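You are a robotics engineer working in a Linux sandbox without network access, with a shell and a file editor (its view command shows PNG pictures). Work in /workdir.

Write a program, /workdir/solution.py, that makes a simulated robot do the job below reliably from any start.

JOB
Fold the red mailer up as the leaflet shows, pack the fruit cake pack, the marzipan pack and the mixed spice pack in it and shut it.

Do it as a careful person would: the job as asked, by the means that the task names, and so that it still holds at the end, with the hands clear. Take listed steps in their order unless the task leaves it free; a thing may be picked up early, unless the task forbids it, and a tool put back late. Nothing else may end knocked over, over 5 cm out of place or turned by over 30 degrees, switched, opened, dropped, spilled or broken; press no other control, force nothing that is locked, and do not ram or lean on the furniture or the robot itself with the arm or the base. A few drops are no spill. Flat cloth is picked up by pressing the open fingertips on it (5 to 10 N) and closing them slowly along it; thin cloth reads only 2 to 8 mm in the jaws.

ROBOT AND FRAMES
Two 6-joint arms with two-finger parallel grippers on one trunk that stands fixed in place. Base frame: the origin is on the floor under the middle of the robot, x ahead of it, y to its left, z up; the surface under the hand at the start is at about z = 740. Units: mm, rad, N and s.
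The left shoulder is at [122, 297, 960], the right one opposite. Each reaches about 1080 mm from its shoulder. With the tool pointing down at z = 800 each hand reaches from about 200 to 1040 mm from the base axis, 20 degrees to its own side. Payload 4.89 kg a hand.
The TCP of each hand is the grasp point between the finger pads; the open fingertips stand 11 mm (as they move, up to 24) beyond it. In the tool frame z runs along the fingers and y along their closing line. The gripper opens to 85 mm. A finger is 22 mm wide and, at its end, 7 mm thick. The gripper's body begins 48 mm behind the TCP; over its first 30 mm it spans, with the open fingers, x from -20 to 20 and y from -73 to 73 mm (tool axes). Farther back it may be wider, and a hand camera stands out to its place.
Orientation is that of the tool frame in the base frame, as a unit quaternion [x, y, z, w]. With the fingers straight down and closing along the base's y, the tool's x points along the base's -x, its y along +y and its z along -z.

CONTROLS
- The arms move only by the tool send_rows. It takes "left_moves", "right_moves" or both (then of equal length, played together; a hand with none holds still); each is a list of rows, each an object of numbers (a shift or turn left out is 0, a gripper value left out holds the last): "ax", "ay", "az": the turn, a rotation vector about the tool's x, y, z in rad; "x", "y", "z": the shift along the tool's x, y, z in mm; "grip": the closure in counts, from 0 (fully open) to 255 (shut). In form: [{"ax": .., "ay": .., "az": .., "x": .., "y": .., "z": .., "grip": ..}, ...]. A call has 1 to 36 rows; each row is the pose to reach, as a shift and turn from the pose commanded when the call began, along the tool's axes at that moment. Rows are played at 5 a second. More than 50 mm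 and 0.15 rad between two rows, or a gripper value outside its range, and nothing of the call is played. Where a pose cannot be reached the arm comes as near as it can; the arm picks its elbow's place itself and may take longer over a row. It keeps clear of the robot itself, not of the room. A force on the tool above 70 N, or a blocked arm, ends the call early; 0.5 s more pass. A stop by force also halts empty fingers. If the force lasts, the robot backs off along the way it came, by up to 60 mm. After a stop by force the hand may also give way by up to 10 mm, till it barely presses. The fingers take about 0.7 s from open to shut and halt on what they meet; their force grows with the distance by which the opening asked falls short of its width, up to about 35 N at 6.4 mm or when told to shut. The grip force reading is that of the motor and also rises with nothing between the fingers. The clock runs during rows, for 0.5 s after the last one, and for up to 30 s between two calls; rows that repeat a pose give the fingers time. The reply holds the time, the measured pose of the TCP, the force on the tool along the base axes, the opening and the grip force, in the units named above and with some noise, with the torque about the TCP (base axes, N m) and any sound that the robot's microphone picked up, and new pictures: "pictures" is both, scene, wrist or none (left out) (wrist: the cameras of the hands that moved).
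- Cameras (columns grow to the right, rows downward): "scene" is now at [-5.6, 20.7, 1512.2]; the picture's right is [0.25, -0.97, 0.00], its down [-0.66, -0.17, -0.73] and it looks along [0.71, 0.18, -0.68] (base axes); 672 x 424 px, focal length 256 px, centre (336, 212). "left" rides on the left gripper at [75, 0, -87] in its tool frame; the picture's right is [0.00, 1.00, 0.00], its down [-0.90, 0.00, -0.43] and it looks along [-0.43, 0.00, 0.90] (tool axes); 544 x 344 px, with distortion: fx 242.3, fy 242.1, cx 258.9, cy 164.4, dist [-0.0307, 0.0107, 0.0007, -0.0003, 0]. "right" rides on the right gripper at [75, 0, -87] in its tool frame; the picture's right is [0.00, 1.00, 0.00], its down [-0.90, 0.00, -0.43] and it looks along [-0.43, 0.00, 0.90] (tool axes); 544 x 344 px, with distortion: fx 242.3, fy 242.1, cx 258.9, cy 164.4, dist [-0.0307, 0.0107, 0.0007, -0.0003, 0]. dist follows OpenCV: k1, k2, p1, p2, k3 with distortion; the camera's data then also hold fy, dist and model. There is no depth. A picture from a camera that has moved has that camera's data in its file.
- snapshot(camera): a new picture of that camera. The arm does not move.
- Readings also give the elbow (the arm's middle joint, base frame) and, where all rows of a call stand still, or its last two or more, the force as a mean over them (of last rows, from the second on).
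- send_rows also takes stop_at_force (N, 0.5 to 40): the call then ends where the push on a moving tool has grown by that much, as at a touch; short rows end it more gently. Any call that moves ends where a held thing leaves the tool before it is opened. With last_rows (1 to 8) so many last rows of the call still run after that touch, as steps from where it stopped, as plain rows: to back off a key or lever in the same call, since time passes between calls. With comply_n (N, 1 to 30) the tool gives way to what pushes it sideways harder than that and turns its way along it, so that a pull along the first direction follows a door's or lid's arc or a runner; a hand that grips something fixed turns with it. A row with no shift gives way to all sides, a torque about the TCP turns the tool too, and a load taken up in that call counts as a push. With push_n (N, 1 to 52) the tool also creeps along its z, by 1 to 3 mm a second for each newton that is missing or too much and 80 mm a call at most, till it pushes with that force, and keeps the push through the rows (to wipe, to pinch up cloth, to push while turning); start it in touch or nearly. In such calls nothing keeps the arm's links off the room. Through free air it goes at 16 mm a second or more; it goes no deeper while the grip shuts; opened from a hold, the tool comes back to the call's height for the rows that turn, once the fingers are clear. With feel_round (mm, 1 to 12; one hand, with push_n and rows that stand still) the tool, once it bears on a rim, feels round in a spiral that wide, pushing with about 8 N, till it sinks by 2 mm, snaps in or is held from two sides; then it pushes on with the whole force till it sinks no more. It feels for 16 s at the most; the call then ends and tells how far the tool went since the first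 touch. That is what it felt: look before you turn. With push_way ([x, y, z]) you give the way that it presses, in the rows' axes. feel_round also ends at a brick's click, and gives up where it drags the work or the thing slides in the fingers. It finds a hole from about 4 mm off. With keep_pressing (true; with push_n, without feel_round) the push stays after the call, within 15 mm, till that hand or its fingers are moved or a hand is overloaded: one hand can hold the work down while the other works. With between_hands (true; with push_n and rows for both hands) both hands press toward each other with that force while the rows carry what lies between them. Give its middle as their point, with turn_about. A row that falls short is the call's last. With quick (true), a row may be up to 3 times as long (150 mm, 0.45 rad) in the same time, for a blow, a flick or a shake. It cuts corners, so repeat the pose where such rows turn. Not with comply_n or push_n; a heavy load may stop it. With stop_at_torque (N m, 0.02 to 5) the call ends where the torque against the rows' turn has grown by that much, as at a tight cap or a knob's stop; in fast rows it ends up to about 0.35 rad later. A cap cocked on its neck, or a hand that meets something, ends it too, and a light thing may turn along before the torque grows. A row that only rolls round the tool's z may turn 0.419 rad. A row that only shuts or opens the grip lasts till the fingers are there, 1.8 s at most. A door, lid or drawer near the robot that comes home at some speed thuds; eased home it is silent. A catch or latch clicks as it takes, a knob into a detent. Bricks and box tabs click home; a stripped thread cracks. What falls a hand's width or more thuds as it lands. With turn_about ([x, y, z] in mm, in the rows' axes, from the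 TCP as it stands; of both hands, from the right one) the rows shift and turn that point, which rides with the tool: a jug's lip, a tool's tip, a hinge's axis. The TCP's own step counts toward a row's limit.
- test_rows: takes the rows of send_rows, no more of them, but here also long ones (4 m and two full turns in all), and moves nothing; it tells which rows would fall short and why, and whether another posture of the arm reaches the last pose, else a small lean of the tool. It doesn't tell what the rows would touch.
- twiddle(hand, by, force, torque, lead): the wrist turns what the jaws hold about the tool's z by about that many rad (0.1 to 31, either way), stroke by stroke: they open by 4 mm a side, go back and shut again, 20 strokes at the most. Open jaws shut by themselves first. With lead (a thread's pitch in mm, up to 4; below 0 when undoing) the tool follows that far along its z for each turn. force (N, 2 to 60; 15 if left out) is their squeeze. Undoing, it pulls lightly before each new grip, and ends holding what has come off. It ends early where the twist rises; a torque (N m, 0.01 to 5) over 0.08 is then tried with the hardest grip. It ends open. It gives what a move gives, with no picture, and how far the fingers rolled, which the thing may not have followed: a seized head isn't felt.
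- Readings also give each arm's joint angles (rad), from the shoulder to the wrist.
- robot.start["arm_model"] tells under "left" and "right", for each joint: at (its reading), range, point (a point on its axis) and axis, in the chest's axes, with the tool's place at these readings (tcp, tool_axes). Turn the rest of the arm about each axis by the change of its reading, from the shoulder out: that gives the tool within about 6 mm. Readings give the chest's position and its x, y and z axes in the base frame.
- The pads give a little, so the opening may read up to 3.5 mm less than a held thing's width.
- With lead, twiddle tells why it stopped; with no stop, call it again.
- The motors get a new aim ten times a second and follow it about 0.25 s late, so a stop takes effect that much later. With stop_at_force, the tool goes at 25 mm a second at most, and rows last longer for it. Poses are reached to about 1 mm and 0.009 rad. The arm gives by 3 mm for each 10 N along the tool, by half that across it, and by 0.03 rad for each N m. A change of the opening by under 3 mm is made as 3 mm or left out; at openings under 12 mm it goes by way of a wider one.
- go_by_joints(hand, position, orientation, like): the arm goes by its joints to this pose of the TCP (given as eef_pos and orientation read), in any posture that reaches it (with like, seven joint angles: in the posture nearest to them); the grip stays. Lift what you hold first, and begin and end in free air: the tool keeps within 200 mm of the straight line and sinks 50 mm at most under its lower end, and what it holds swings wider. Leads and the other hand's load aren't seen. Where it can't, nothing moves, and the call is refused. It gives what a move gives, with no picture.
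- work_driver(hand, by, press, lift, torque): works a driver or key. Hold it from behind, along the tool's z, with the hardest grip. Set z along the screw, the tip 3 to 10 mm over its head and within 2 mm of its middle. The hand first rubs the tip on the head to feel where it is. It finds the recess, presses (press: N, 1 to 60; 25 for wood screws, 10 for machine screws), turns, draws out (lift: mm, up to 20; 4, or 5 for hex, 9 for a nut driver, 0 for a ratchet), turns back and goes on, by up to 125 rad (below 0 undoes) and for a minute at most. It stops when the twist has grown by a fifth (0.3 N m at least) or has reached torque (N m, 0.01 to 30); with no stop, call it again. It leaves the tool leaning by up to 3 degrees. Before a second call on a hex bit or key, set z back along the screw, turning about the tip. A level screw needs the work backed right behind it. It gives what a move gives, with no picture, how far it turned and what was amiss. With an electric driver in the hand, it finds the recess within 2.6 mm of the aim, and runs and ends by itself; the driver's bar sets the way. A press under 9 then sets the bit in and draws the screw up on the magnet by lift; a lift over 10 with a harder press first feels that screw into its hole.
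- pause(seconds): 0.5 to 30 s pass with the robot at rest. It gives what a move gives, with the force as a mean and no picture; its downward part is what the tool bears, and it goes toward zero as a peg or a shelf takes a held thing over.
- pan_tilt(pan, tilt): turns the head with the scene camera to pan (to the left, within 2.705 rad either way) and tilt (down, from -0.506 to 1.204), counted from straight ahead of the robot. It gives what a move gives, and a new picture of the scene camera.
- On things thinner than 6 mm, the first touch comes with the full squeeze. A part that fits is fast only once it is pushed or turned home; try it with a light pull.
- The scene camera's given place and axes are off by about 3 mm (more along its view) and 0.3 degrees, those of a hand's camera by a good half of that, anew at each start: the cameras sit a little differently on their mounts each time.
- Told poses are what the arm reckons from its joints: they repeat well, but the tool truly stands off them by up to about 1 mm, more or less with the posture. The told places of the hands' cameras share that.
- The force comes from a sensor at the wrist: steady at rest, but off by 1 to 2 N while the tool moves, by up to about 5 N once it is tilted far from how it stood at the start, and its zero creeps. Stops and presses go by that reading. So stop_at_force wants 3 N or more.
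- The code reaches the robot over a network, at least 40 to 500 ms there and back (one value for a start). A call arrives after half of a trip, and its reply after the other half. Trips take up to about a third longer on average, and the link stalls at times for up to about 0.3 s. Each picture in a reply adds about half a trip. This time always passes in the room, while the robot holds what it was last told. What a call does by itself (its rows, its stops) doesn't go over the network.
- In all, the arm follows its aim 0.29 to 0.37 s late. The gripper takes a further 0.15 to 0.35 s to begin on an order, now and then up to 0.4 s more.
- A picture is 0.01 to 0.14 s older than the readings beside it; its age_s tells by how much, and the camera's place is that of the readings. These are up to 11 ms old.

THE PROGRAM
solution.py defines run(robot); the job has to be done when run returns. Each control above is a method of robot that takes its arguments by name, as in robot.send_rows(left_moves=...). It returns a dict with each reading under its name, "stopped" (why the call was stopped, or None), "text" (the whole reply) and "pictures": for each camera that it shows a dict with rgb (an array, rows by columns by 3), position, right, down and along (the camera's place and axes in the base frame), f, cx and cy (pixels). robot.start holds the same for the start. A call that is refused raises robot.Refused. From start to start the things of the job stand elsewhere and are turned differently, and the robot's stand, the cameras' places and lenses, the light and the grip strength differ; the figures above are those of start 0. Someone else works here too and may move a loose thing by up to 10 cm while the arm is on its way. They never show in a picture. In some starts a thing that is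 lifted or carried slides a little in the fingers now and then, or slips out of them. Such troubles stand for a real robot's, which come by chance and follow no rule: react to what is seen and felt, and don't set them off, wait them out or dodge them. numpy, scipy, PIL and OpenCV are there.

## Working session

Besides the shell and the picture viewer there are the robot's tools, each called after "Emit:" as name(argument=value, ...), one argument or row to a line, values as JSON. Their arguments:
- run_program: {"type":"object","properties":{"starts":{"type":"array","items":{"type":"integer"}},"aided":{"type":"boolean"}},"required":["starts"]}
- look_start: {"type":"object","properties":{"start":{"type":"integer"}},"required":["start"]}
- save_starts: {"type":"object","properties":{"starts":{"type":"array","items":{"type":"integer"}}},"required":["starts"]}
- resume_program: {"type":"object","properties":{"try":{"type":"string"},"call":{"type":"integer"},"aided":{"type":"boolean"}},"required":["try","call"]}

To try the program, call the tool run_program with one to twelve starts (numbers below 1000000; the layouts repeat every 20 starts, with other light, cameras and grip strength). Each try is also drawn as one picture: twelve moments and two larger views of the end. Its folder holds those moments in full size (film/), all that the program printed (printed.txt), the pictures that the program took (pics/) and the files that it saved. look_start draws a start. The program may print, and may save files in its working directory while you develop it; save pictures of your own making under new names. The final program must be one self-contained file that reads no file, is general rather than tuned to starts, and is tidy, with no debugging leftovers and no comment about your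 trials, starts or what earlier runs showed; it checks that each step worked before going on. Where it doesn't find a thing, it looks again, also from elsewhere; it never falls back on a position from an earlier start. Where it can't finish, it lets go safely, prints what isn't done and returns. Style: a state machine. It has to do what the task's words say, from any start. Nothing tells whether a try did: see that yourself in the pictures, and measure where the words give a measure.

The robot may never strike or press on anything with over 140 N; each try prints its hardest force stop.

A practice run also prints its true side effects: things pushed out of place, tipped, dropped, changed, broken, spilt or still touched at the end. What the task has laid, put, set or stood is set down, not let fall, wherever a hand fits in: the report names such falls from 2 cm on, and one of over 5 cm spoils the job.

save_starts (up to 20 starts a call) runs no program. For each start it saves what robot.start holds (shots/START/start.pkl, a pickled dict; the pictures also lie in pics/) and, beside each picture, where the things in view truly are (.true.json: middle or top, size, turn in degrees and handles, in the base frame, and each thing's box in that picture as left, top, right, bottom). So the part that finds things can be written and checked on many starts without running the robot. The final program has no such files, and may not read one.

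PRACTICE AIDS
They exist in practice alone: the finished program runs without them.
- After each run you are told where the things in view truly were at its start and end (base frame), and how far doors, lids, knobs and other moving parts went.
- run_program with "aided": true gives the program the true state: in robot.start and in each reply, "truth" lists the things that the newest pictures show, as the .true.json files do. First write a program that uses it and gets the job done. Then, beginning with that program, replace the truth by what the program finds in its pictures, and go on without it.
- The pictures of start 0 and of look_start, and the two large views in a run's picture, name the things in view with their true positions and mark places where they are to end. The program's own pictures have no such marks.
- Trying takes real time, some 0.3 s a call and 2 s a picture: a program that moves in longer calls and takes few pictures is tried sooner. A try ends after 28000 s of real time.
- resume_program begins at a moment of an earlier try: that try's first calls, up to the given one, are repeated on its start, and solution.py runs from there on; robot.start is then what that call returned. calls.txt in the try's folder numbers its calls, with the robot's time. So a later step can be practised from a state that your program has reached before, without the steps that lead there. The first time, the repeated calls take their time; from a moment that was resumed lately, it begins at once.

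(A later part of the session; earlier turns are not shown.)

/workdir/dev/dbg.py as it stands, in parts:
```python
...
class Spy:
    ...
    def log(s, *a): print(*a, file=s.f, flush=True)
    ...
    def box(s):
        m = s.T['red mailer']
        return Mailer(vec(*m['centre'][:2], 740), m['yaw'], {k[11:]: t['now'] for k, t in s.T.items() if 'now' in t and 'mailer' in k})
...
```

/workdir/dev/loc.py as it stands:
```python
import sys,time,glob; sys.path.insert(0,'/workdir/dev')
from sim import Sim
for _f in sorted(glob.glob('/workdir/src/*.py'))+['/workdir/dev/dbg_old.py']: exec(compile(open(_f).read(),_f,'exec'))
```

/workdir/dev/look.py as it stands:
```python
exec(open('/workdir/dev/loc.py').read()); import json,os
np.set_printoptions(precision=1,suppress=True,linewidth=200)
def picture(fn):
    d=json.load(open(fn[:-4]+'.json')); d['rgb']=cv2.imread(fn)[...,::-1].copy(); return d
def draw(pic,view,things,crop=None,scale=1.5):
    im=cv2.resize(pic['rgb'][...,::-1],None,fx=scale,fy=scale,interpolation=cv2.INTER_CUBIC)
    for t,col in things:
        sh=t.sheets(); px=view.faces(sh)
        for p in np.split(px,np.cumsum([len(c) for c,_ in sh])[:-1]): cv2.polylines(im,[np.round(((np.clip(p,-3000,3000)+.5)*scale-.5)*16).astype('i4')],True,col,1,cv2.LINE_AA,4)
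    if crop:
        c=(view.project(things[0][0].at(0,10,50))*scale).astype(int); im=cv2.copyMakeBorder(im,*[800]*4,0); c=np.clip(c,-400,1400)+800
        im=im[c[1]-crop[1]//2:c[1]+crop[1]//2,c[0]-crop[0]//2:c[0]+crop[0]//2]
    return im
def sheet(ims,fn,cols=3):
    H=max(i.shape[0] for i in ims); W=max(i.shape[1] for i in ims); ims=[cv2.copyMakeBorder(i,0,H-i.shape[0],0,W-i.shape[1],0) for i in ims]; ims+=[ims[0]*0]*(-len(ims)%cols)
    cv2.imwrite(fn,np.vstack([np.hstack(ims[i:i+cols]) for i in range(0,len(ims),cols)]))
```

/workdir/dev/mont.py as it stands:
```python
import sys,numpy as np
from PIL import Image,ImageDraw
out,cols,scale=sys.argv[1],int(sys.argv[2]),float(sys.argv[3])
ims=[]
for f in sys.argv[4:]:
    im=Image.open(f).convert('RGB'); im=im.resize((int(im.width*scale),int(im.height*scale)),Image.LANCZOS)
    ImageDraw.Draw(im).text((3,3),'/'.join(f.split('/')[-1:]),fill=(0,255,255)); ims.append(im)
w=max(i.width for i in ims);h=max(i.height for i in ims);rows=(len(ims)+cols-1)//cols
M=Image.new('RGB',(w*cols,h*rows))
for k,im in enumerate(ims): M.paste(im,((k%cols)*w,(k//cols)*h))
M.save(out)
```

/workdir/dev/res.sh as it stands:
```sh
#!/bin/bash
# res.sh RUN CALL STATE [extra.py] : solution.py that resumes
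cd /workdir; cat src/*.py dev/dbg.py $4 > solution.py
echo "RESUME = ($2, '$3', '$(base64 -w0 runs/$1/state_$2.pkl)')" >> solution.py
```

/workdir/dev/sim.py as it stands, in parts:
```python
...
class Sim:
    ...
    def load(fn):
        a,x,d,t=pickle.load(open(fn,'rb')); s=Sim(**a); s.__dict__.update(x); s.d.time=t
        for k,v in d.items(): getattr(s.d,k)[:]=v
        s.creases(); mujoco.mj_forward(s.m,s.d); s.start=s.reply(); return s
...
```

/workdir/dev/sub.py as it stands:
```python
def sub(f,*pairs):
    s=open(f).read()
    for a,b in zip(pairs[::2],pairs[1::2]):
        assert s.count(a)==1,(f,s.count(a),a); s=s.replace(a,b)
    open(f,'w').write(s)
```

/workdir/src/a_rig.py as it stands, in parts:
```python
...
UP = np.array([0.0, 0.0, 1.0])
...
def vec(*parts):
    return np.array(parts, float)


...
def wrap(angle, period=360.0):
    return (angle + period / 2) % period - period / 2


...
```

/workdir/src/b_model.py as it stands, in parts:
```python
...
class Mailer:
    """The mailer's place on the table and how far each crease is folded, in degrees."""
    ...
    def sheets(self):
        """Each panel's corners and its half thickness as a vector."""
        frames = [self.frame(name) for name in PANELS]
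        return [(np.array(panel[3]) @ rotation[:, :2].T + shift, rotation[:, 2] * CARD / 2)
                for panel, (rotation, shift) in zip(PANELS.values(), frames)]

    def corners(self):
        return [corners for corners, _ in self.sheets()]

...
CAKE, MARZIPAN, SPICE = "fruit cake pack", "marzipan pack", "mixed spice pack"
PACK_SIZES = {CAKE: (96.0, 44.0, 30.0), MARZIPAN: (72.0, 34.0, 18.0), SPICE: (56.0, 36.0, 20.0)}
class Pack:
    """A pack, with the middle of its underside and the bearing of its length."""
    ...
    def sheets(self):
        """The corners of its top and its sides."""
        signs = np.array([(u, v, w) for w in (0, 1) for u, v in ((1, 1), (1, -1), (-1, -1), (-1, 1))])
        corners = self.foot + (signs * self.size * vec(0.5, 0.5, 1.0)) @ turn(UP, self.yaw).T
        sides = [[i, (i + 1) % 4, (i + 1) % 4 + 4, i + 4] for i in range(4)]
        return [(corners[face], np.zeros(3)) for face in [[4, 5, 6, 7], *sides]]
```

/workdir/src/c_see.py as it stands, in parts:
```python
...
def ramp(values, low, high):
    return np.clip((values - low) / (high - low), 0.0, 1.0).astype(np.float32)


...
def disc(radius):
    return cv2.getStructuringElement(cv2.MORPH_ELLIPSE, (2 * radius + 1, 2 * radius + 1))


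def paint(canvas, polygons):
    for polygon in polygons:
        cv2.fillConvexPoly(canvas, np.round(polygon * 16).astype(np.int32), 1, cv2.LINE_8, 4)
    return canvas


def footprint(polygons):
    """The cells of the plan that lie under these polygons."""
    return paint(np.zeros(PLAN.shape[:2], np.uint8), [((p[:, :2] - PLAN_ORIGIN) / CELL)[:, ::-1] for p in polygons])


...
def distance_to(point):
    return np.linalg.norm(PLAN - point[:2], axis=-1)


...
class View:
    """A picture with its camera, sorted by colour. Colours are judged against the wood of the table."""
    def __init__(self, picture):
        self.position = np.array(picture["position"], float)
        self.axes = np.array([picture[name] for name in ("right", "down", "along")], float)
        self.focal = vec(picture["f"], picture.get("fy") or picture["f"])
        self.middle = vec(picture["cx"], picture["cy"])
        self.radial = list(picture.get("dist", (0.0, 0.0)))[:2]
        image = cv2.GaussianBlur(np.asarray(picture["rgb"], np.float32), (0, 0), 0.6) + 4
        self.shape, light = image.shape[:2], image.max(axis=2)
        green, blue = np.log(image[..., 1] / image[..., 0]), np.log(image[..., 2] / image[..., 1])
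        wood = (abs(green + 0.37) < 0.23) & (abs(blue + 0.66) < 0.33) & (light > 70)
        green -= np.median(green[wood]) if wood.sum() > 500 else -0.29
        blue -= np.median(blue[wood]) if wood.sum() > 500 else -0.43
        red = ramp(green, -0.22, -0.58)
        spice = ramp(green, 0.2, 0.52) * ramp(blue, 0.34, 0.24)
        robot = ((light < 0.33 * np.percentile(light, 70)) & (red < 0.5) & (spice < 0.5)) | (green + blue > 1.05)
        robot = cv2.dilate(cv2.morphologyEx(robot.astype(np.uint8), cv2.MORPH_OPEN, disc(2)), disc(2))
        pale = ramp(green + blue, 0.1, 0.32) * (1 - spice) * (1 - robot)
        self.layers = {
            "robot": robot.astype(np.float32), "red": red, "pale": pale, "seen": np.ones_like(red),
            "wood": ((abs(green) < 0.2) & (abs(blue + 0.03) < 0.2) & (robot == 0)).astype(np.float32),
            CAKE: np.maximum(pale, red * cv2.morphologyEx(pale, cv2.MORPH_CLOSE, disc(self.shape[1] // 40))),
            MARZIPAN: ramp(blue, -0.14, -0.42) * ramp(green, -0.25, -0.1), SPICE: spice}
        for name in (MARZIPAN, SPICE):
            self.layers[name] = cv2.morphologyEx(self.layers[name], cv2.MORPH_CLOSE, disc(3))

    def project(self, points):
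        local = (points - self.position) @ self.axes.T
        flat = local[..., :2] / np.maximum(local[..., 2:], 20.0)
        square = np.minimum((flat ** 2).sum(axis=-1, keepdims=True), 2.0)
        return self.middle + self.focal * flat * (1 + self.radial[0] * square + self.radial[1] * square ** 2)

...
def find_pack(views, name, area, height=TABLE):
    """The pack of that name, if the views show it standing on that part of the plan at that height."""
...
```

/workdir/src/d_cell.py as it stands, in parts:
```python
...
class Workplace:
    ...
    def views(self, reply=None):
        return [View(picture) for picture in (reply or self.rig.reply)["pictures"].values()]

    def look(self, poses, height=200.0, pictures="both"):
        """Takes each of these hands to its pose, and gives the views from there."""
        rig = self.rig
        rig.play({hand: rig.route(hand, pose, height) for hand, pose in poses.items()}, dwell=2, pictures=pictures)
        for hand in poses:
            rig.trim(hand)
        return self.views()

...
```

```bash
cd /workdir; for d in runs/049_*; do echo $d; grep -n 'WRONG\|!!\|None\|REFUSED\|Traceback' $d/trace.txt | cut -c1-200; done
```

```text
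runs/049_start0
33:!! clear_table Setback('the marzipan pack is not in the fingers')
50:!! clear_table Setback('stopped in row 7 (left hand): the held thing left the tool; the commanded pose is now the measured one')
145:   fit True [ 0.6 -0.4] -0.4 {'Rfe': (0, -13), 'Lfe': (0, -13)} 0.1s WRONG
148:   pack spice None 
416:   inside spice None 
417:!! pack Setback('the mixed spice pack is not in the mailer')
433:   inside spice None 
434:!! pack Setback('the mixed spice pack is not in the mailer')
458:   inside spice None 
459:!! pack Setback('the mixed spice pack is not in the mailer')
runs/049_start12
345:!! pack Setback('the mixed spice pack is not in the fingers')
455:   fit True [-0.8  0.3] 0.3 {'lid': (128, 92), 'tuck?': (77, 88), 'Lwing': (94, 89)} 0.2s WRONG
runs/049_start14
35:!! clear_table Setback('stopped in row 7 (left hand): the held thing left the tool; the commanded pose is now the measured one')
104:   fit True [0.8 2.4] -0.5 {'Rfe': (0, -23), 'Lfe': (0, -23)} 0.1s WRONG
364:   fit True [1.8 1.6] -0.9 {'lid': (-18, -27), 'tuck': (50, 65)} 0.1s WRONG
376:   pack marzipan None 
380:!! pack Setback('the marzipan pack was not where it had been')
389:   pack marzipan None 
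393:!! pack Setback('the marzipan pack was not where it had been')
402:   pack marzipan None 
406:!! pack Setback('the marzipan pack was not where it had been')
415:   pack marzipan None 
419:!! pack Setback('the marzipan pack was not where it had been')
runs/049_start16
94:   fit True [ 1.3 -1.4] 0.1 {'Rfe': (0, -18), 'Lfe': (0, -18)} 0.1s WRONG
runs/049_start3
69:!! front_wall Setback('stopped in row 3 (right hand): the force on the tool passed its limit at 70 N (the readings are from after the stop); the commanded pose is now the measured one')
292:   pack spice None 
430:   fit True [ 1.1 -0.6] -0.0 {'lid': (120, 92), 'tuck?': (83, 88)} 0.2s WRONG
runs/049_start5
364:!! pack Setback('stopped in row 3 (left hand): the held thing left the tool; the commanded pose is now the measured one')
386:   inside cake None 
387:!! pack Setback('the fruit cake pack is not in the mailer')
397:!! pack Trouble('the fruit cake pack cannot be moved to a free place')
runs/049_start7
64:   fit True [-0.5  2. ] 0.4 {'Rfe': (0, -25), 'Lfe': (0, -25)} 0.1s WRONG
108:!! back_wall Setback('stopped in row 34 (left hand): the force on the tool passed its limit at 70 N (the readings are from after the stop); the commanded pose is now the measured one')
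118:   pack spice None 
317:   inside spice None 
318:!! pack Setback('the mixed spice pack is not in the mailer')
329:   pack spice None 
332:   pack spice None 
340:   inside spice None 
341:!! pack Setback('the mixed spice pack is not in the mailer')
352:   pack spice None 
355:   pack spice None 
363:   inside spice None 
364:!! pack Setback('the mixed spice pack is not in the mailer')
375:   pack spice None 
378:   pack spice None 
386:   inside spice None 
387:!! pack Setback('the mixed spice pack is not in the mailer')
runs/049_start9
66:   fit True [-1.7  0.2] -0.4 {'Rfe': (0, -22), 'Lfe': (0, -22)} 0.1s WRONG
253:   pack spice None 
277:   pack spice None 
```

```bash
cd /workdir; sed -n '/^== pack/,$p' runs/049_start9/trace.txt | cut -c1-170
```

```text
== pack after call 229
230 693s take/make_way R17 w85 z261    
231 699s take/look L22 w62 z110    
   pack spice (array([-1.3, -0.6]), np.float64(0.3)) 
232 700s stow/take L3 w62 z37    
233 702s stow/take L4 w62 z5    
234 704s stow/take L6 w36 z5  spic(899 529 750 -173)  
235 706s stow/take L3 w36 z41  spic(899 530 786 -173)  
236 711s pack/stow L22 w36 z76  spic(691 110 821 -169)  
237 712s stow/set_down L2 w36 z35  spic(691 109 780 -169)  
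238 714s stow/set_down L6 w36 z9  spic(691 109 753 -169)  
239 716s stow/set_down L4 w42 z9    
240 717s stow/set_down L4 w42 z77    
241 718s pack/overlook L1 w42 z77    
242 722s overlook/look L18 w85 z170    
   fit True [-0.9  0.3] -0.3 {'lid': (-29, -23), 'tuck': (67, 58)} 0.1s 
   inside spice (array([-2.2,  3.1]), np.float64(1.9)) [ 24.  -11.5]
243 727s pack/nudge L16 w0 z34    
244 728s pack/nudge L6 w0 z8    
245 731s pack/nudge L7 w0 z8  spic(697 80 753 -169)  
246 732s pack/nudge L3 w0 z74    
247 733s pack/overlook L1 w0 z74    
248 737s overlook/look L18 w85 z170    
   fit True [-1.8  0.6] -0.0 {'tuck': (64, 58)} 0.1s 
   inside spice (array([-1.8,  0.7]), np.float64(2.4)) [ 57.  -12.1]
== pack after call 248
249 742s take/look L19 w60 z110    
   pack marzipan (array([-1.8, -0.7]), np.float64(-1.1)) 
250 743s stow/take L3 w60 z37    
251 745s stow/take L4 w60 z5    
252 748s stow/take L6 w34 z5    
253 749s stow/take L3 w34 z41  marz(642 532 785 -170)  
254 754s pack/stow L23 w34 z75  marz(693 150 819 102)  
255 756s stow/set_down L2 w34 z34  marz(693 150 778 102)  
256 758s stow/set_down L6 w34 z8  marz(693 150 752 102)  
257 759s stow/set_down L4 w40 z8    
258 761s stow/set_down L4 w40 z76    
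259 762s pack/overlook L1 w40 z76    
260 764s overlook/look L7 w85 z170    
   fit True [-2.   0.7] -0.0 {'tuck': (63, 58)} 0.1s 
   inside marzipan (array([-1. ,  0.3]), np.float64(0.9)) [-11.6  -0.8]
261 768s pack/nudge L16 w26 z34    
262 770s pack/nudge L6 w26 z8    
263 772s pack/nudge L8 w26 z8  marz(724 156 752 102) mail(697 138 741 -78)  
264 774s pack/nudge L3 w26 z74    
265 774s pack/overlook L1 w26 z74    
266 779s overlook/look L18 w85 z170    
   fit True [-1.2 -0.1] -0.2 {'tuck': (62, 58)} 0.1s 
   inside marzipan (array([-1.1,  1.2]), np.float64(1.1)) [-12.3  29.4]
== pack after call 266
267 784s take/look L19 w70 z111    
   pack cake (array([-1.4,  0.2]), np.float64(-0.5)) 
268 785s stow/take L2 w70 z50    
269 787s stow/take L4 w70 z17    
270 789s stow/take L6 w44 z17    
271 790s stow/take L3 w44 z54  cake(795 609 791 10)  
272 796s pack/stow L22 w44 z87  cake(678 156 824 -78)  
273 797s stow/set_down L2 w44 z46  cake(678 157 783 -78)  
274 799s stow/set_down L6 w44 z20  cake(678 157 758 -78)  ["stopped in row 6 (left hand): the force on the tool changed by as much as was asked; the commanded pose now li
275 800s stow/set_down L4 w49 z20    
276 802s stow/set_down L4 w49 z88    
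277 803s pack/overlook L1 w49 z88    
278 805s overlook/look L6 w85 z171    
   fit True [-1.3 -0.1] -0.2 {} 0.1s 
   inside cake (array([-0.6, -0.9]), np.float64(0.0)) [-20.5 -15.4]
== pack after call 278
279 810s observe/look LR22 w85 z270    
280 812s observe/look LR6 w85 z280    
   fit True [1.7 0.2] -0.5 {} 0.1s 
== shut after call 280
281 818s shut/steady R22 w0 z184    
282 821s shut/steady R7 w0 z65    
283 822s steady/bear_down R2 p38 w0 z59 r[-2,-1,10]   
284 828s shut/close_lid L23 w80 z262 r[-7,-8,37] spic(699 81 753 -169)  
285 830s shut/close_lid L4 w80 z199 r[-7,-7,37]   
286 837s shut/close_lid L34 w28 z83 r[-5,-7,38] marz(725 158 752 102) tuck=103 lid=70  
287 840s shut/close_lid L9 w50 z59 r[-4,-6,38] tuck=91 lid=89  
288 843s shut/close_lid pause  r[-4,-6,38] cake(679 159 758 -78)  
289 845s shut/close_lid L2 w50 z108 r[-4,-6,38] mail(698 140 741 -78)  
290 846s shut/let_go R2 w0 z74  Rtop=90  
291 847s shut/let_go R3 w0 z193    
292 850s shut/press_lid L5 w0 z138    
293 853s shut/press_lid L9 w0 z68    
294 858s shut/press_lid L21 p16 w0 z57 l[-4,1,17] lid=92 tuck=88  
295 859s shut/press_lid L3 w0 z151    
296 864s shut pause     
297 870s observe/look LR23 w85 z270    
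298 872s observe/look LR6 w85 z281    
   fit True [ 1.6 -0.9] -0.3 {'tuck?': (81, 88)} 0.2s 
```

```bash
cd /workdir; sed -n '20,62p;398,436p' runs/049_start0/trace.txt | cut -c1-150; echo; sed -n '356,397p' runs/049_start5/trace.txt | cut -c1-150
```

```text
13 44s observe/look LR28 w85 z280 r[0,-2,-4]   
   fit True [ 0.9 -0.2] 0.3 {} 0.1s 
   pack cake (array([3.7, 6. ]), np.float64(-0.2)) 
   pack marzipan (array([1.1, 1.3]), np.float64(-0.6)) 
   pack spice (array([0.2, 0.1]), np.float64(0.1)) 
== clear_table after call 13
14 49s take/make_way R18 w85 z260    
15 54s take/look L16 w60 z110    
   pack marzipan (array([ 0.3, -0.4]), np.float64(-0.1)) 
16 55s park/take L3 w60 z37  marz(639 121 749 -151)  
17 57s park/take L4 w60 z5    
18 60s park/take L6 w31 z5    
19 61s park/take L4 w60 z5    
!! clear_table Setback('the marzipan pack is not in the fingers')
20 63s withdraw/release L4 w60 z7    
21 64s withdraw/release L3 w60 z108    
22 71s observe/look LR30 w85 z280    
   fit True [ 0.8 -0.2] 0.3 {} 0.1s 
   pack cake (array([3.7, 5.7]), np.float64(-0.4)) 
   pack marzipan (array([0.5, 2. ]), np.float64(-0.2)) 
   pack spice (array([0.2, 0.2]), np.float64(0.3)) 
== clear_table after call 22
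23 77s take/make_way R18 w85 z260    
24 81s take/look L16 w60 z110    
   pack marzipan (array([0.2, 0.7]), np.float64(0.3)) 
25 82s park/take L3 w60 z37    
26 84s park/take L4 w60 z6    
27 87s park/take L6 w34 z6    
28 88s park/take L3 w34 z41  marz(638 122 785 -151)  
29 90s park/put L13 w31 z41  marz(584 53 749 -174)  ['stopped in row 7 (left hand): the held thing left the tool; the commanded pose is now the measur
!! clear_table Setback('stopped in row 7 (left hand): the held thing left the tool; the commanded pose is now the measured one')
30 92s withdraw/release L4 w60 z43    
31 93s withdraw/release L3 w60 z143    
32 100s observe/look LR33 w85 z280 r[0,-2,-4]   
   fit True [ 0.9 -0.1] 0.2 {} 0.1s 
   pack cake (array([3.8, 5.8]), np.float64(-0.4)) 
   pack marzipan (array([0.6, 0.8]), np.float64(-3.0)) 
   pack spice (array([ 0.4, -0.1]), np.float64(0.3)) 
== clear_table after call 32
33 106s take/make_way R18 w85 z260    
34 111s take/look L18 w60 z110    
   pack marzipan (array([-0.4,  0.1]), np.float64(-0.0)) 
35 112s park/take L3 w60 z37    
== pack after call 287
288 878s take/make_way L18 w85 z260    
289 884s take/look R23 w62 z249    
290 887s take/look R11 w62 z110    
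   pack spice (array([ 0.9, -2.6]), np.float64(0.3)) 
291 889s stow/take R3 w62 z37    
292 891s stow/take R4 w62 z5    
293 893s stow/take R6 w36 z5    
294 895s stow/take R3 w36 z41  spic(354 -35 786 122)  
295 896s pack/stow R3 w36 z41  spic(367 -105 786 122)  
296 902s pack/stow R26 w36 z75  spic(648 155 813 11 6)  
297 903s stow/set_down R2 w36 z34  spic(649 155 773 11 6)  
298 905s stow/set_down R6 w36 z17  spic(650 154 756 11 2)  ["stopped in row 6 (right hand): the force on the tool changed by as much as was asked; the
299 907s stow/set_down R4 w41 z17  spic(649 154 753 11)  
300 908s stow/set_down R3 w41 z76    
301 909s pack/overlook R1 w41 z76    
302 913s overlook/look R18 w85 z170    
   fit True [2.7 0.7] -0.4 {'lid': (-19, -23), 'tuck': (55, 60), 'Ltop': (90, 86)} 0.1s 
   inside spice None 
!! pack Setback('the mixed spice pack is not in the mailer')
303 915s withdraw/release R4 w60 z172    
304 916s withdraw/release R3 w60 z272    
305 922s observe/look LR22 w85 z278    
306 924s observe/look LR6 w85 z280    
   fit True [-0.6  1.3] -0.0 {'Ltop': (90, 86)} 0.2s 
   pack cake (array([2.4, 5.4]), np.float64(-0.5)) 
   pack marzipan (array([2.9, 3.4]), np.float64(-0.2)) 
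== pack after call 306
307 929s search/make_way R17 w85 z261    
308 934s search/look L20 w85 z280    
   pack spice (array([-0.3,  6.8]), np.float64(0.6)) 
309 937s pack/make_way L10 w85 z259    
310 938s pack/overlook R1 w85 z261    
311 942s overlook/look R17 w85 z170    
   fit True [2.7 0.6] -0.4 {'lid': (-19, -23), 'tuck': (55, 60), 'Ltop': (90, 86)} 0.1s 
   inside spice None 
!! pack Setback('the mixed spice pack is not in the mailer')
312 944s withdraw/release R4 w60 z172    
313 945s withdraw/release R3 w60 z272    

272 798s pack/nudge L3 w26 z74    
== pack after call 272
273 803s take/look L21 w70 z110    
   pack cake (array([-1.8, -2.1]), np.float64(0.1)) 
274 804s stow/take L2 w70 z50    
275 806s stow/take L4 w70 z18    
276 809s stow/take L6 w44 z18  cake(723 667 755 -52)  
277 810s stow/take L3 w42 z54    ['stopped in row 3 (left hand): the held thing left the tool; the commanded pose is now the measured one']
!! pack Setback('stopped in row 3 (left hand): the held thing left the tool; the commanded pose is now the measured one')
278 812s withdraw/release L4 w60 z56    
279 813s withdraw/release L3 w60 z156    
280 819s observe/look LR27 w85 z280    
   fit True [ 0.3 -1. ] 0.0 {} 0.1s 
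   pack cake (array([-5. , -1.8]), np.float64(-0.5)) 
== pack after call 280
281 824s take/make_way R17 w85 z260    
282 831s take/look L29 w70 z110    
   pack cake (array([-2.1, -1.7]), np.float64(-0.1)) 
283 832s stow/take L2 w70 z49    
284 834s stow/take L4 w70 z17    
285 837s stow/take L6 w44 z17  cake(721 665 755 -53)  
286 838s stow/take L3 w44 z52  cake(720 665 790 -53)  
287 843s pack/stow L21 w44 z87  cake(709 147 825 -79)  
288 844s stow/set_down L2 w44 z46  cake(709 147 784 -79)  
289 846s stow/set_down L6 w44 z20  cake(710 147 758 -79)  
290 848s stow/set_down L4 w49 z20    
291 849s stow/set_down L4 w49 z88    
292 850s pack/overlook L1 w49 z88    
293 852s overlook/look L6 w85 z170    
   fit True [ 0.6 -1.9] 0.2 {} 0.1s 
   inside cake None 
!! pack Setback('the fruit cake pack is not in the mailer')
294 854s withdraw/release L4 w60 z172    
295 855s withdraw/release L3 w60 z273    
296 861s observe/look LR22 w85 z279    
297 863s observe/look LR6 w85 z280    
   fit True [ 0.3 -1.1] 0.0 {} 0.1s 
== pack after call 297
298 867s search/make_way R17 w85 z260    
299 872s search/look L20 w85 z280    
   pack cake (array([335.1, 876. ]), np.float64(77.9)) 
!! pack Trouble('the fruit cake pack cannot be moved to a free place')
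```

```bash
cd /workdir; sed -n '20,44p;368,392p' runs/049_start14/trace.txt | cut -c1-150; echo; sed -n '335,352p' runs/049_start12/trace.txt | cut -c1-150; echo; sed -n '56,76p' runs/049_start3/trace.txt | cut -c1-150; echo;  sed -n '90,120p' runs/049_start7/trace.txt | cut -c1-150
```

```text
13 44s observe/look LR28 w85 z279 r[0,-5,0]   
   fit True [0.8 2.3] -0.4 {} 0.1s 
   pack cake (array([-0.9, -4.3]), np.float64(-0.3)) 
   pack marzipan (array([-0.8, -4.9]), np.float64(0.1)) 
   pack spice (array([ 1.5, -3.5]), np.float64(-0.8)) 
== clear_table after call 13
14 49s take/make_way R18 w85 z261    
15 55s take/look L23 w60 z156    
16 58s take/look L7 w60 z111    
   pack marzipan (array([-1.8,  3.4]), np.float64(0.6)) 
17 60s park/take L3 w60 z37    
18 62s park/take L4 w60 z6    
19 64s park/take L6 w34 z6    
20 66s park/take L3 w34 z41  marz(588 141 785 92)  
21 68s park/put L14 w31 z41  marz(562 99 749 97)  ['stopped in row 7 (left hand): the held thing left the tool; the commanded pose is now the measured
!! clear_table Setback('stopped in row 7 (left hand): the held thing left the tool; the commanded pose is now the measured one')
22 70s withdraw/release L4 w60 z43    
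23 71s withdraw/release L3 w60 z143    
24 78s observe/look LR23 w85 z269 r[0,-5,-1]   
25 81s observe/look LR6 w85 z279 r[0,-5,0]   
   fit True [0.8 2.3] -0.4 {} 0.1s 
   pack cake (array([-0.9, -4.4]), np.float64(-0.3)) 
   pack marzipan (array([ 0.3, -5.2]), np.float64(-0.2)) 
   pack spice (array([ 2. , -3.4]), np.float64(-1.2)) 
== clear_table after call 25
281 895s pack/nudge R7 w0 z9  spic(661 109 753 -170)  
282 896s pack/nudge R3 w0 z74    
283 897s pack/overlook R1 w0 z74    
284 902s overlook/look R18 w85 z170    
   fit True [0.7 0.9] -0.6 {'lid': (-23, -27), 'tuck': (58, 65)} 0.1s 
   inside spice (array([ 0.4, -0.5]), np.float64(-1.8)) [ 56.4 -14. ]
== pack after call 284
285 906s take/look R15 w60 z110    
   pack marzipan None 
286 911s search/make_way R20 w60 z259    
287 915s search/look L12 w85 z278    
   pack marzipan (array([ 3. , -4.7]), np.float64(0.7)) 
!! pack Setback('the marzipan pack was not where it had been')
288 921s observe/look LR20 w85 z279    
   fit True [2.4 0.6] -0.3 {} 0.1s 
   pack cake (array([ 0.4, -2.7]), np.float64(0.1)) 
   pack marzipan (array([ 0.1, -4.8]), np.float64(-0.5)) 
== pack after call 288
289 926s take/make_way L18 w85 z259    
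290 932s take/look R22 w60 z249    
291 936s take/look R12 w60 z109    
   pack marzipan None 
292 941s search/make_way R20 w60 z261    
293 945s search/look L12 w85 z282    
   pack marzipan (array([ 2.6, -5. ]), np.float64(-0.4)) 

   pack spice (array([-2.9,  8.5]), np.float64(2.9)) 
== lid_flaps after call 254
== pack after call 254
255 841s take/make_way L18 w85 z261 r[-1,1,4]   
256 848s take/look R22 w62 z109    
   pack spice (array([0. , 0.3]), np.float64(0.3)) 
257 849s stow/take R3 w62 z37  spic(939 -198 750 13)  
258 852s stow/take R4 w62 z5  spic(965 -176 750 13)  
259 854s stow/take R6 w34 z5    
260 857s stow/take R4 w62 z5    
!! pack Setback('the mixed spice pack is not in the fingers')
261 858s withdraw/release R4 w59 z7    
262 860s withdraw/release R3 w59 z107    
263 865s observe/look LR22 w85 z280    
   fit True [-0.   0.9] 0.2 {} 0.1s 
   pack cake (array([ 1.6, 17.9]), np.float64(0.8)) 
   pack marzipan (array([0.5, 7. ]), np.float64(-0.5)) 
   pack spice (array([-4.,  6.]), np.float64(10.4)) 

   pack marzipan (array([-3.5,  3. ]), np.float64(-0.4)) 
   pack spice (array([-1.2, -1.1]), np.float64(-1.2)) 
== clear_table after call 33
== front_wall after call 33
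34 109s front_wall/hold R10 w0 z16    
35 110s hold/bear_down R2 p35 w0 z11 r[-5,-4,16]   
36 113s observe/look L6 w85 z281 r[-9,-6,34]   
   fit True [ 0.8 -2.2] -0.0 {} 0.0s 
37 119s fold_front_wall/prise L18 w0 z3 r[-9,-5,34]   
38 120s fold_front_wall/prise L4 p5 w0 z1 l[0,1,5] r[-8,-5,33]   
39 122s fold_front_wall/prise L1 w0 z1 r[-8,-6,33]   
40 124s fold_front_wall/prise L9 p16 w0 z2 l[-14,-5,7] r[-3,-2,33]   
41 125s fold_front_wall/prise L6 p16 w0 z1 r[-1,-3,6] mail(725 246 741 -69)  ['stopped in row 3 (right hand): the force on the tool passed its limit a
!! front_wall Setback('stopped in row 3 (right hand): the force on the tool passed its limit at 70 N (the readings are from after the stop); the comma
42 128s withdraw/release L4 w0 z4 r[-1,-3,5]   
43 129s withdraw/release L3 w0 z104 r[-1,-3,5]   
44 131s withdraw/release R4 w0 z12    
45 132s withdraw/release R3 w0 z101    
46 137s observe/look LR19 w85 z280    
   fit True [ 0.9 -1. ] -0.2 {} 0.1s 
   pack cake (array([0.1, 2.3]), np.float64(1.1)) 

57 177s hold/bear_down R2 p30 w0 z11 r[-3,-1,15]   
58 180s back_wall/crease_back_wall L13 w3 z133 r[-5,0,30] mail(636 118 800 165 84) front=36 back=83 lid=2  
59 185s back_wall/crease_back_wall pause  r[-6,-1,30]   
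60 186s back_wall/crease_back_wall L5 w3 z107 r[-6,-2,30] mail(644 149 787 165 49) front=58 back=49  
61 188s crease_back_wall/let_go R2 w0 z32  back=47  
62 189s crease_back_wall/let_go R3 w0 z116  mail(644 148 787 165 47) front=60  
63 191s back_wall/crease_back_wall R3 w0 z117    
64 193s back_wall/crease_back_wall L7 w3 z17  mail(649 169 742 165) front=90 back=39  
65 195s crease_back_wall/leave_front_wall L5 w50 z97  front=78  
66 201s observe/look LR26 w85 z276    
67 203s observe/look LR4 w85 z279    
   fit True [-2.4  1.4] 0.2 {} 0.1s 
== back_wall after call 67
68 210s back_wall/fold_back_wall R24 w0 z203    
69 212s back_wall/fold_back_wall R4 w0 z70    
70 216s fold_back_wall/hold L11 w0 z12    
71 217s hold/bear_down L2 p35 w0 z9 l[-8,0,23]   
72 225s back_wall/fold_back_wall R34 w0 z36 l[-3,4,4] r[-3,-4,8] mail(651 171 741 165) back=130 lid=-40  ['stopped in row 34 (left hand): the force on
!! back_wall Setback('stopped in row 34 (left hand): the force on the tool passed its limit at 70 N (the readings are from after the stop); the comman
73 226s withdraw/release L4 w0 z10 r[-3,-4,8]   
74 228s withdraw/release L3 w0 z103 r[-1,-2,6] lid=-24  
75 230s withdraw/release R4 w0 z36  mail(651 173 741 165) back=129 lid=-23  
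76 231s withdraw/release R3 w0 z123  mail(667 234 742 166) lid=-18 back=79  
77 237s observe/look LR26 w85 z282  mail(667 243 742 165) lid=-16  
78 239s observe/look LR4 w85 z282    
   fit True [-1.8  1.7] -0.3 {'back?': (67, 79)} 0.2s 
   pack cake (array([-1.1, -1.3]), np.float64(0.4)) 
   pack marzipan (array([ 2. , -2.1]), np.float64(2.0)) 
   pack spice None 
== back_wall after call 78
== turn_to_front after call 78
```

```bash
cd /workdir; ls runs/049_start0/pics | tr '\n' ' ' | cut -c1-600; echo; ls runs/049_start0/pics | wc -l; du -sh runs; df -h /workdir | tail -1; python3 dev/mont.py m.png 2 1.3 runs/049_start0/pics/302_right.png runs/049_start7/pics/2[0-9][0-9]_right.png 2>&1 | tail -1; grep -n "overlook/look" runs/049_start7/trace.txt | head -2
```

```text
000_left.json 000_left.png 000_right.json 000_right.png 000_scene.json 000_scene.png 001_left.json 001_left.png 001_right.json 001_right.png 001_scene.json 001_scene.png 004_left.json 004_left.png 018_left.json 018_left.png 018_right.json 018_right.png 018_scene.json 018_scene.png 021_left.json 021_left.png 030_left.json 030_left.png 030_right.json 030_right.png 030_scene.json 030_scene.png 033_left.json 033_left.png 043_left.json 043_left.png 043_right.json 043_right.png 043_scene.json 043_scene.png 046_left.json 046_left.png 058_left.json 058_left.png 058_right.json 058_right.png 058_scene.j

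194
548M	runs
/dev/vda        252G  2.0G   80G   3% /
FileNotFoundError: [Errno 2] No such file or directory: 'runs/049_start0/pics/302_right.png'
315:239 732s overlook/look R18 w85 z170    
338:252 774s overlook/look R17 w85 z170    
```

```bash
cd /workdir; cat runs/049_start0/pics/004_left.json; echo; head -8 runs/049_start0/calls.txt; wc -l runs/049_start0/calls.txt; head -8 runs/049_start0/trace.txt; ls runs/049_start0/pics | tail -8; ls runs/049_start0 | grep -v pkl
```

```text
{"position": [947.4, 567.4, 903.2], "right": [-0.1949, 0.9808, -0.0029], "down": [0.5289, 0.1076, 0.8418], "along": [0.826, 0.1625, -0.5398], "f": 242.3, "cx": 258.9, "cy": 164.4, "fy": 242.1, "dist": [-0.0307, 0.0107, 0.0007, -0.0003, 0], "model": "radial", "age_s": 0.024}
1 5.0 s send_rows
2 12.2 s send_rows
3 17.5 s send_rows
4 18.9 s send_rows
5 20.9 s send_rows
6 23.2 s send_rows
7 24.5 s send_rows
8 31.0 s send_rows
326 runs/049_start0/calls.txt
== survey after call 0
1 5s observe/look LR20 w85 z280 r[0,-3,-4]   
   fit True [ 0.7 -0.3] 0.3 {} 0.1s 
   pack cake (array([-0.8,  3.3]), np.float64(0.3)) 
   pack marzipan (array([0.8, 1.1]), np.float64(0.6)) 
   pack spice (array([-0.4,  0.6]), np.float64(0.0)) 
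== clear_table after call 1
2 12s take/make_way R18 w85 z260    
355_right.json
355_right.png
355_scene.json
355_scene.png
361_right.json
361_right.png
361_scene.json
361_scene.png
calls.txt
film
film.png
pics
printed.txt
solution.py
trace.txt
```

```bash
cd /workdir; cat > dev/rr.py <<'EOF'
"""Replay helpers for runs made with dev/dbg.py."""
import sys,glob,json,os,re,pickle,zlib,time
for _f in sorted(glob.glob('/workdir/src/*.py')): exec(compile(open(_f).read(),_f,'exec'))
_l=open('/workdir/dev/look.py').read().split('\n',1)[1]; exec(_l)
def looks(run):
    """call number -> list of picture files"""
    d=f'/workdir/runs/{run}'; G={}
    for f in sorted(glob.glob(d+'/pics/*.png')): G.setdefault(int(os.path.basename(f).split('_')[0]),[]).append(f)
    L=open(d+'/trace.txt').read().split('\n'); calls=[0]
    for a,b in zip(L,L[1:]):
        if a[:1].isdigit() and (' pics' in a or b.startswith('   ') and not any(' pics' in x for x in L[:6])): calls.append(int(a.split()[0]))
    ks=sorted(G)
    if len(ks)==len(calls)-1: calls=calls[1:]
    assert len(ks)==len(calls),(run,len(ks),len(calls))
    return {c:G[k] for c,k in zip(calls,ks)}
def truths(run):
    """call number -> poses of packs and mailer as the trace has them"""
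    out={}; now={}
    for l in open(f'/workdir/runs/{run}/trace.txt'):
        if l[:1].isdigit():
            for k,v in re.findall(r'(cake|marz|spic|mail)\(([-\d ]+)\)',l): now[k]=[float(x) for x in v.split()]
            out[int(l.split()[0])]=dict(now)
    return out
def fit(run,n):
    c,y,f,springy,exp,T,fresh=pickle.load(open(f'/workdir/runs/{run}/fit_{n}.pkl','rb')); m=T['red mailer']
    true=Mailer(vec(*m['centre'][:2],740),m['yaw'],{k[11:]:t['now'] for k,t in T.items() if 'now' in t and 'mailer' in k})
    packs={k:Pack(k,vec(*T[k]['centre'])-UP*PACK_SIZES[k][2]/2,T[k]['yaw']) for k in PACK_SIZES if k in T}
    return Mailer(c,y,f),springy,exp,true,packs,fresh
EOF
python3 - <<'EOF'
exec(open('/workdir/dev/rr.py').read())
ims=[]
for run,n,cam,name in(('049_start0',302,'right',SPICE),('049_start7',239,'right',SPICE),('049_start5',293,'left',CAKE),('049_start14',285,'right',MARZIPAN)):
    f=[x for x in looks(run)[n] if cam in x][0]; p=picture(f); v=View(p)
    ims+=[p['rgb'][...,::-1].copy(),(np.dstack([v.layers['robot']*.5,v.layers[name],v.layers['red']*.6])*255).astype('u1')]
sheet(ims,'m.png',2)
EOF
```

```text
(no output)
```

View /workdir/m.png

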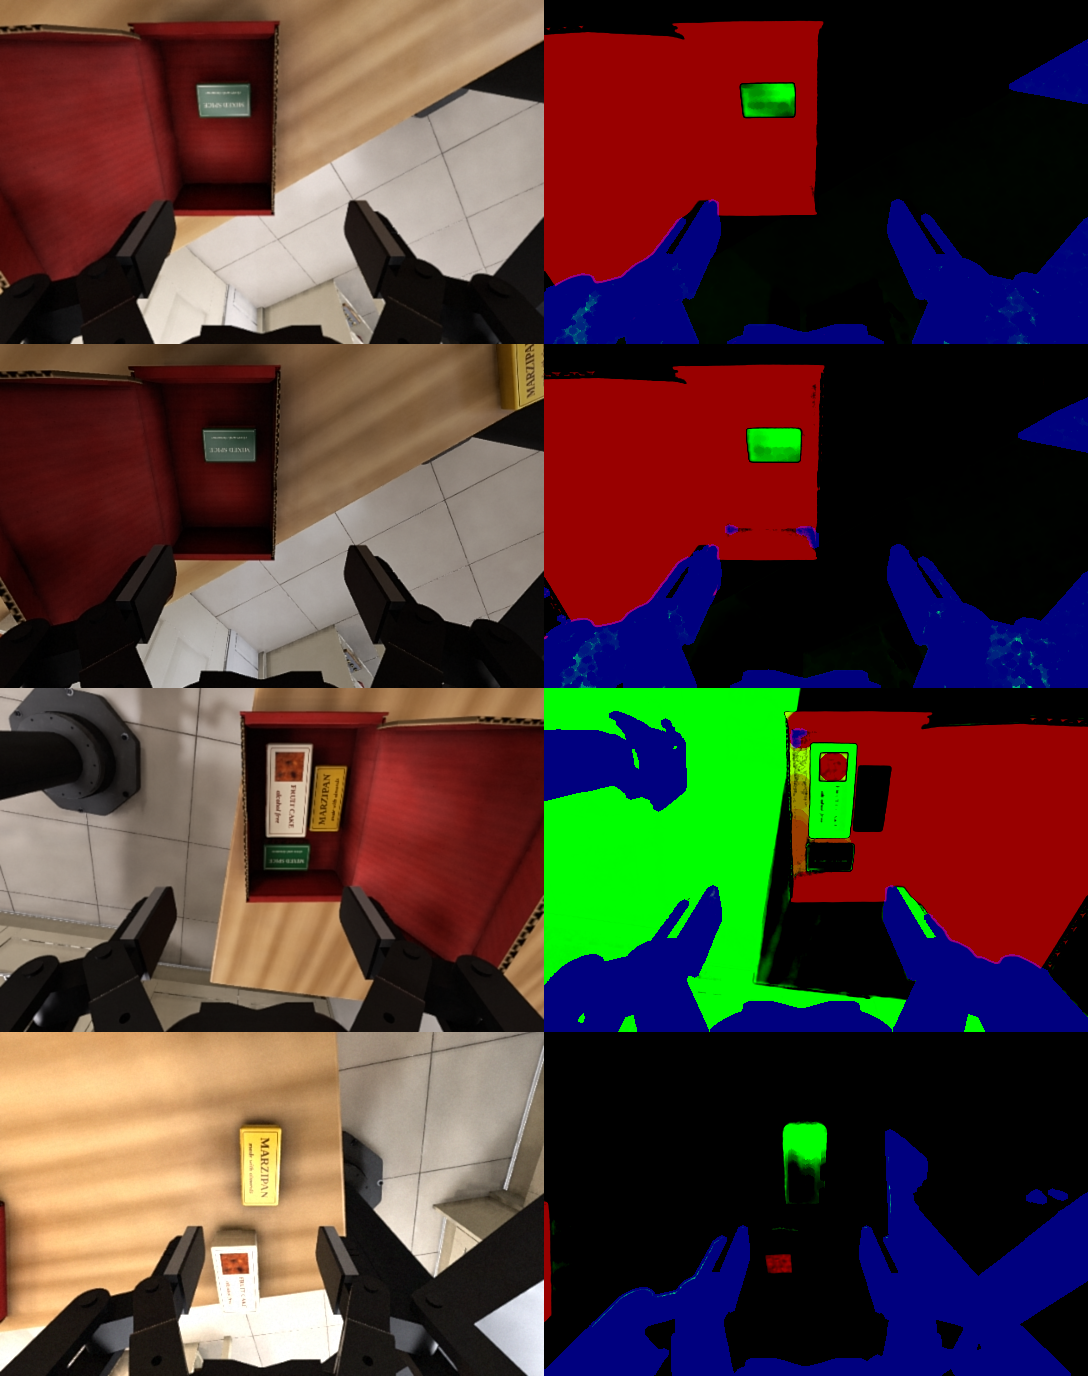

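```bash
cd /workdir; cat > dev/v3.py <<'EOF'
exec(open('/workdir/dev/rr.py').read())
K={'cake':CAKE,'marz':MARZIPAN,'spic':SPICE}
def cases(runs):
    """every look: views, true packs, true mailer place"""
    for run in runs:
        tr=truths(run); k=int(run.split('start')[1])%20; T0={}
        for c in('scene','left','right'):
            for t in json.load(open(f'/workdir/shots/{k}/pics/000_{c}.true.json'))['things']: T0[t['name']]=t
        tags={int(l.split()[0]):l.split()[2] for l in open(f'/workdir/runs/{run}/trace.txt') if l[:1].isdigit()}
        for n,fs in looks(run).items():
            if n==0: continue
            P={}
            for s,name in K.items():
                v=tr[n].get(s) or (name in T0 and [*T0[name]['centre'],T0[name]['yaw']])
                if v: P[name]=Pack(name,vec(*v[:3])-UP*PACK_SIZES[name][2]/2,v[3])
            yield run,n,tags[n],fs,P,tr[n].get('mail')
if __name__=='__main__':
    S={k:[] for k in('marz','spic','cake','ring','red')}; rng=np.random.default_rng(0)
    for run,n,tag,fs,P,m in cases([os.path.basename(d) for d in sorted(glob.glob('/workdir/runs/049_*'))]):
        if tag not in('take/look','overlook/look'): continue
        for f in fs:
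            if 'scene' in f: continue
            p=picture(f); v=View(p); im=cv2.GaussianBlur(p['rgb'].astype('f4'),(0,0),.6)+4; g,b=np.log(im[...,1]/im[...,0]),np.log(im[...,2]/im[...,1])
            wood=(abs(g+.37)<.23)&(abs(b+.66)<.33)&(im.max(2)>70); g0,b0=np.median(g[wood]),np.median(b[wood])
            for s,name in K.items():
                if name not in P or np.linalg.norm(P[name].foot-v.position)>330: continue
                px=v.project(P[name].sheets()[0][0])
                if px.min()<0 or px[:,0].max()>544 or px[:,1].max()>230: continue
                top=paint(np.zeros(v.shape,'u1'),[px]); core=cv2.erode(top,disc(4))>0; ring=(cv2.dilate(top,disc(40))>cv2.dilate(top,disc(22)))&(v.layers['robot']==0)
                for key,mask in((s,core),('red' if P[name].foot[2]>742 else 'ring',ring)):
                    a=np.c_[g[mask]-g0,b[mask]-b0]; S[key].append(a[rng.integers(len(a),size=250)])
    im=np.full((800,1000,3),255,'u1')
    for x in np.arange(-2,1.6,.2): cv2.line(im,(int(600+x*350),0),(int(600+x*350),800),(0,0,0) if abs(x)<.01 else (220,)*3); cv2.line(im,(0,int(330-x*300)),(1000,int(330-x*300)),(0,0,0) if abs(x)<.01 else (220,)*3)
    for key,col in(('red',(0,0,255)),('ring',(30,90,160)),('marz',(0,210,230)),('spic',(0,160,0)),('cake',(255,0,0))):
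        a=np.vstack(S[key]); print(key,len(S[key]))
        for g,b in a: cv2.circle(im,(int(600+g*350),int(330-b*300)),0,col,-1)
    cv2.imwrite('m.png',im)
EOF
python3 dev/v3.py
```

```text
red 57
ring 52
marz 36
spic 59
cake 14
```

View /workdir/m.png

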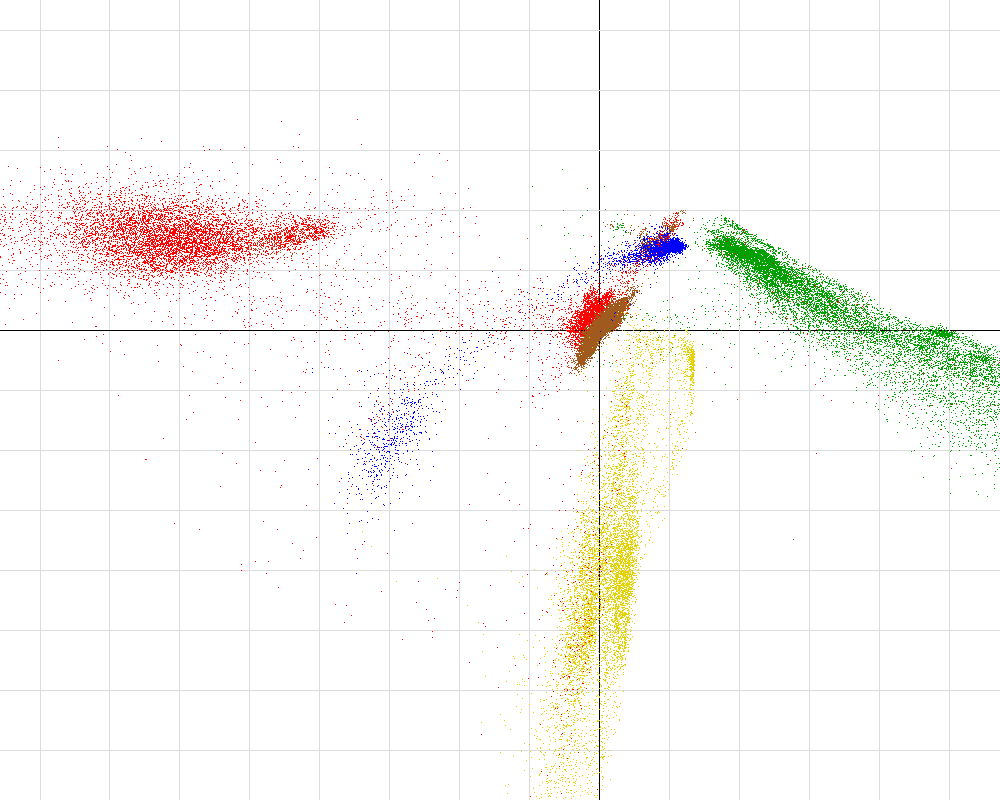

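```bash
cd /workdir; cat > dev/v4.py <<'EOF'
exec(open('/workdir/dev/v3.py').read().split("if __name__")[0])
runs=[os.path.basename(d) for a in sys.argv[1:] for d in sorted(glob.glob(f'/workdir/runs/{a}*'))]; E={}; bad=[]
for run,n,tag,fs,P,m in cases(runs):
    if tag not in('take/look','overlook/look','search/look') and not(tag=='observe/look' and n<4): continue
    pics=[picture(f) for f in fs]; views=[View(p) for p in pics]
    for name,t in P.items():
        if tag=='take/look' and (np.linalg.norm((t.foot-views[0].position)[:2])>120): continue
        if (tag=='overlook/look')!=(t.foot[2]>742): continue
        if tag=='search/look' and not any(np.all(v.project(t.foot)>30)&np.all(v.project(t.foot)<(510,230)) for v in views): continue
        if tag=='overlook/look': box=Mailer((*m[:2],740),m[3]); p=find_pack(views,name,footprint(box.corners()[:1])>0,743)
        else: p=find_pack(views,name,distance_to(t.foot)<170)
        e=(np.linalg.norm(p.foot[:2]-t.foot[:2]),abs(wrap(p.yaw-t.yaw,180))) if p else (99,99)
        E.setdefault((tag,name),[]).append(e)
        if e[0]>(5 if tag in('take/look','overlook/look') else 12) or e[1]>6: bad.append((run,n,tag,name,np.round(e)))
for k,v in sorted(E.items()): v=np.array(v); ok=v[:,0]<99; print(k,len(v),'miss',(~ok).sum(),'mean',v[ok].mean(0),'max',v[ok].max(0))
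for b in bad[:25]: print(*b)
EOF
python3 dev/v4.py 049 | head -14
python3 - <<'EOF'
import sys; sys.path.insert(0,'/workdir/dev')
from sub import sub
sub('/workdir/src/c_see.py','''        spice = ramp(green, 0.2, 0.52) * ramp(blue, 0.34, 0.24)
''','''        greenish, cool = ramp(green - 0.6 * blue, 0.06, 0.2), ramp(green + blue, 0.25, 0.45)
        spice, marzipan = greenish * cool, greenish * (1 - cool) * (1 - red)
''','''            CAKE: np.maximum(pale, red * cv2.morphologyEx(pale, cv2.MORPH_CLOSE, disc(self.shape[1] // 40))),
            MARZIPAN: ramp(blue, -0.14, -0.42) * ramp(green, -0.25, -0.1), SPICE: spice}
        for name in (MARZIPAN, SPICE):
''','''            CAKE: np.maximum(pale, ramp(green, -0.1, -0.25) * ramp(green - blue, -0.75, -0.55)),
            MARZIPAN: marzipan, SPICE: spice}
        for name in PACK_SIZES:
''')
EOF
python3 dev/v4.py 049
```

```text
('observe/look', 'fruit cake pack') 8 miss 0 mean [4.9 0.9] max [12.6  1.9]
('observe/look', 'marzipan pack') 8 miss 0 mean [3.2 0.9] max [5.2 2. ]
('observe/look', 'mixed spice pack') 8 miss 0 mean [3.2 5.2] max [ 8.1 11.8]
('overlook/look', 'fruit cake pack') 5 miss 1 mean [1.7 0.5] max [3.3 0.8]
('overlook/look', 'marzipan pack') 16 miss 0 mean [3. 1.] max [5.1 2.1]
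('overlook/look', 'mixed spice pack') 36 miss 10 mean [2.9 1.2] max [5.  2.7]
('search/look', 'fruit cake pack') 9 miss 0 mean [9.3 6.9] max [19.9 31.7]
('take/look', 'fruit cake pack') 11 miss 0 mean [2.7 0.4] max [5.4 1.1]
('take/look', 'marzipan pack') 26 miss 10 mean [2.  0.6] max [5.8 1.2]
('take/look', 'mixed spice pack') 18 miss 0 mean [1.8 0.3] max [4.9 0.8]
049_start0 290 take/look marzipan pack [99 99]
049_start0 302 overlook/look mixed spice pack [99 99]
049_start0 311 overlook/look mixed spice pack [99 99]
049_start0 326 overlook/look mixed spice pack [99 99]
('observe/look', 'fruit cake pack') 8 miss 0 mean [5.  0.9] max [12.2  1.8]
('observe/look', 'marzipan pack') 8 miss 0 mean [2.6 0.5] max [6.1 1.2]
('observe/look', 'mixed spice pack') 8 miss 0 mean [3.3 5.9] max [ 8.5 14.2]/workdir/dev/v4.py:15: RuntimeWarning: Mean of empty slice.
  for k,v in sorted(E.items()): v=np.array(v); ok=v[:,0]<99; print(k,len(v),'miss',(~ok).sum(),'mean',v[ok].mean(0),'max',v[ok].max(0))
numpy/_core/_methods.py:136: RuntimeWarning: invalid value encountered in divide
  ret = um.true_divide(
Traceback (most recent call last):
  File "/workdir/dev/v4.py", line 15, in <module>
    for k,v in sorted(E.items()): v=np.array(v); ok=v[:,0]<99; print(k,len(v),'miss',(~ok).sum(),'mean',v[ok].mean(0),'max',v[ok].max(0))
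                                                                                                                            ~~~~~~~~~^^^
ValueError: zero-size array to reduction operation maximum which has no identity
```

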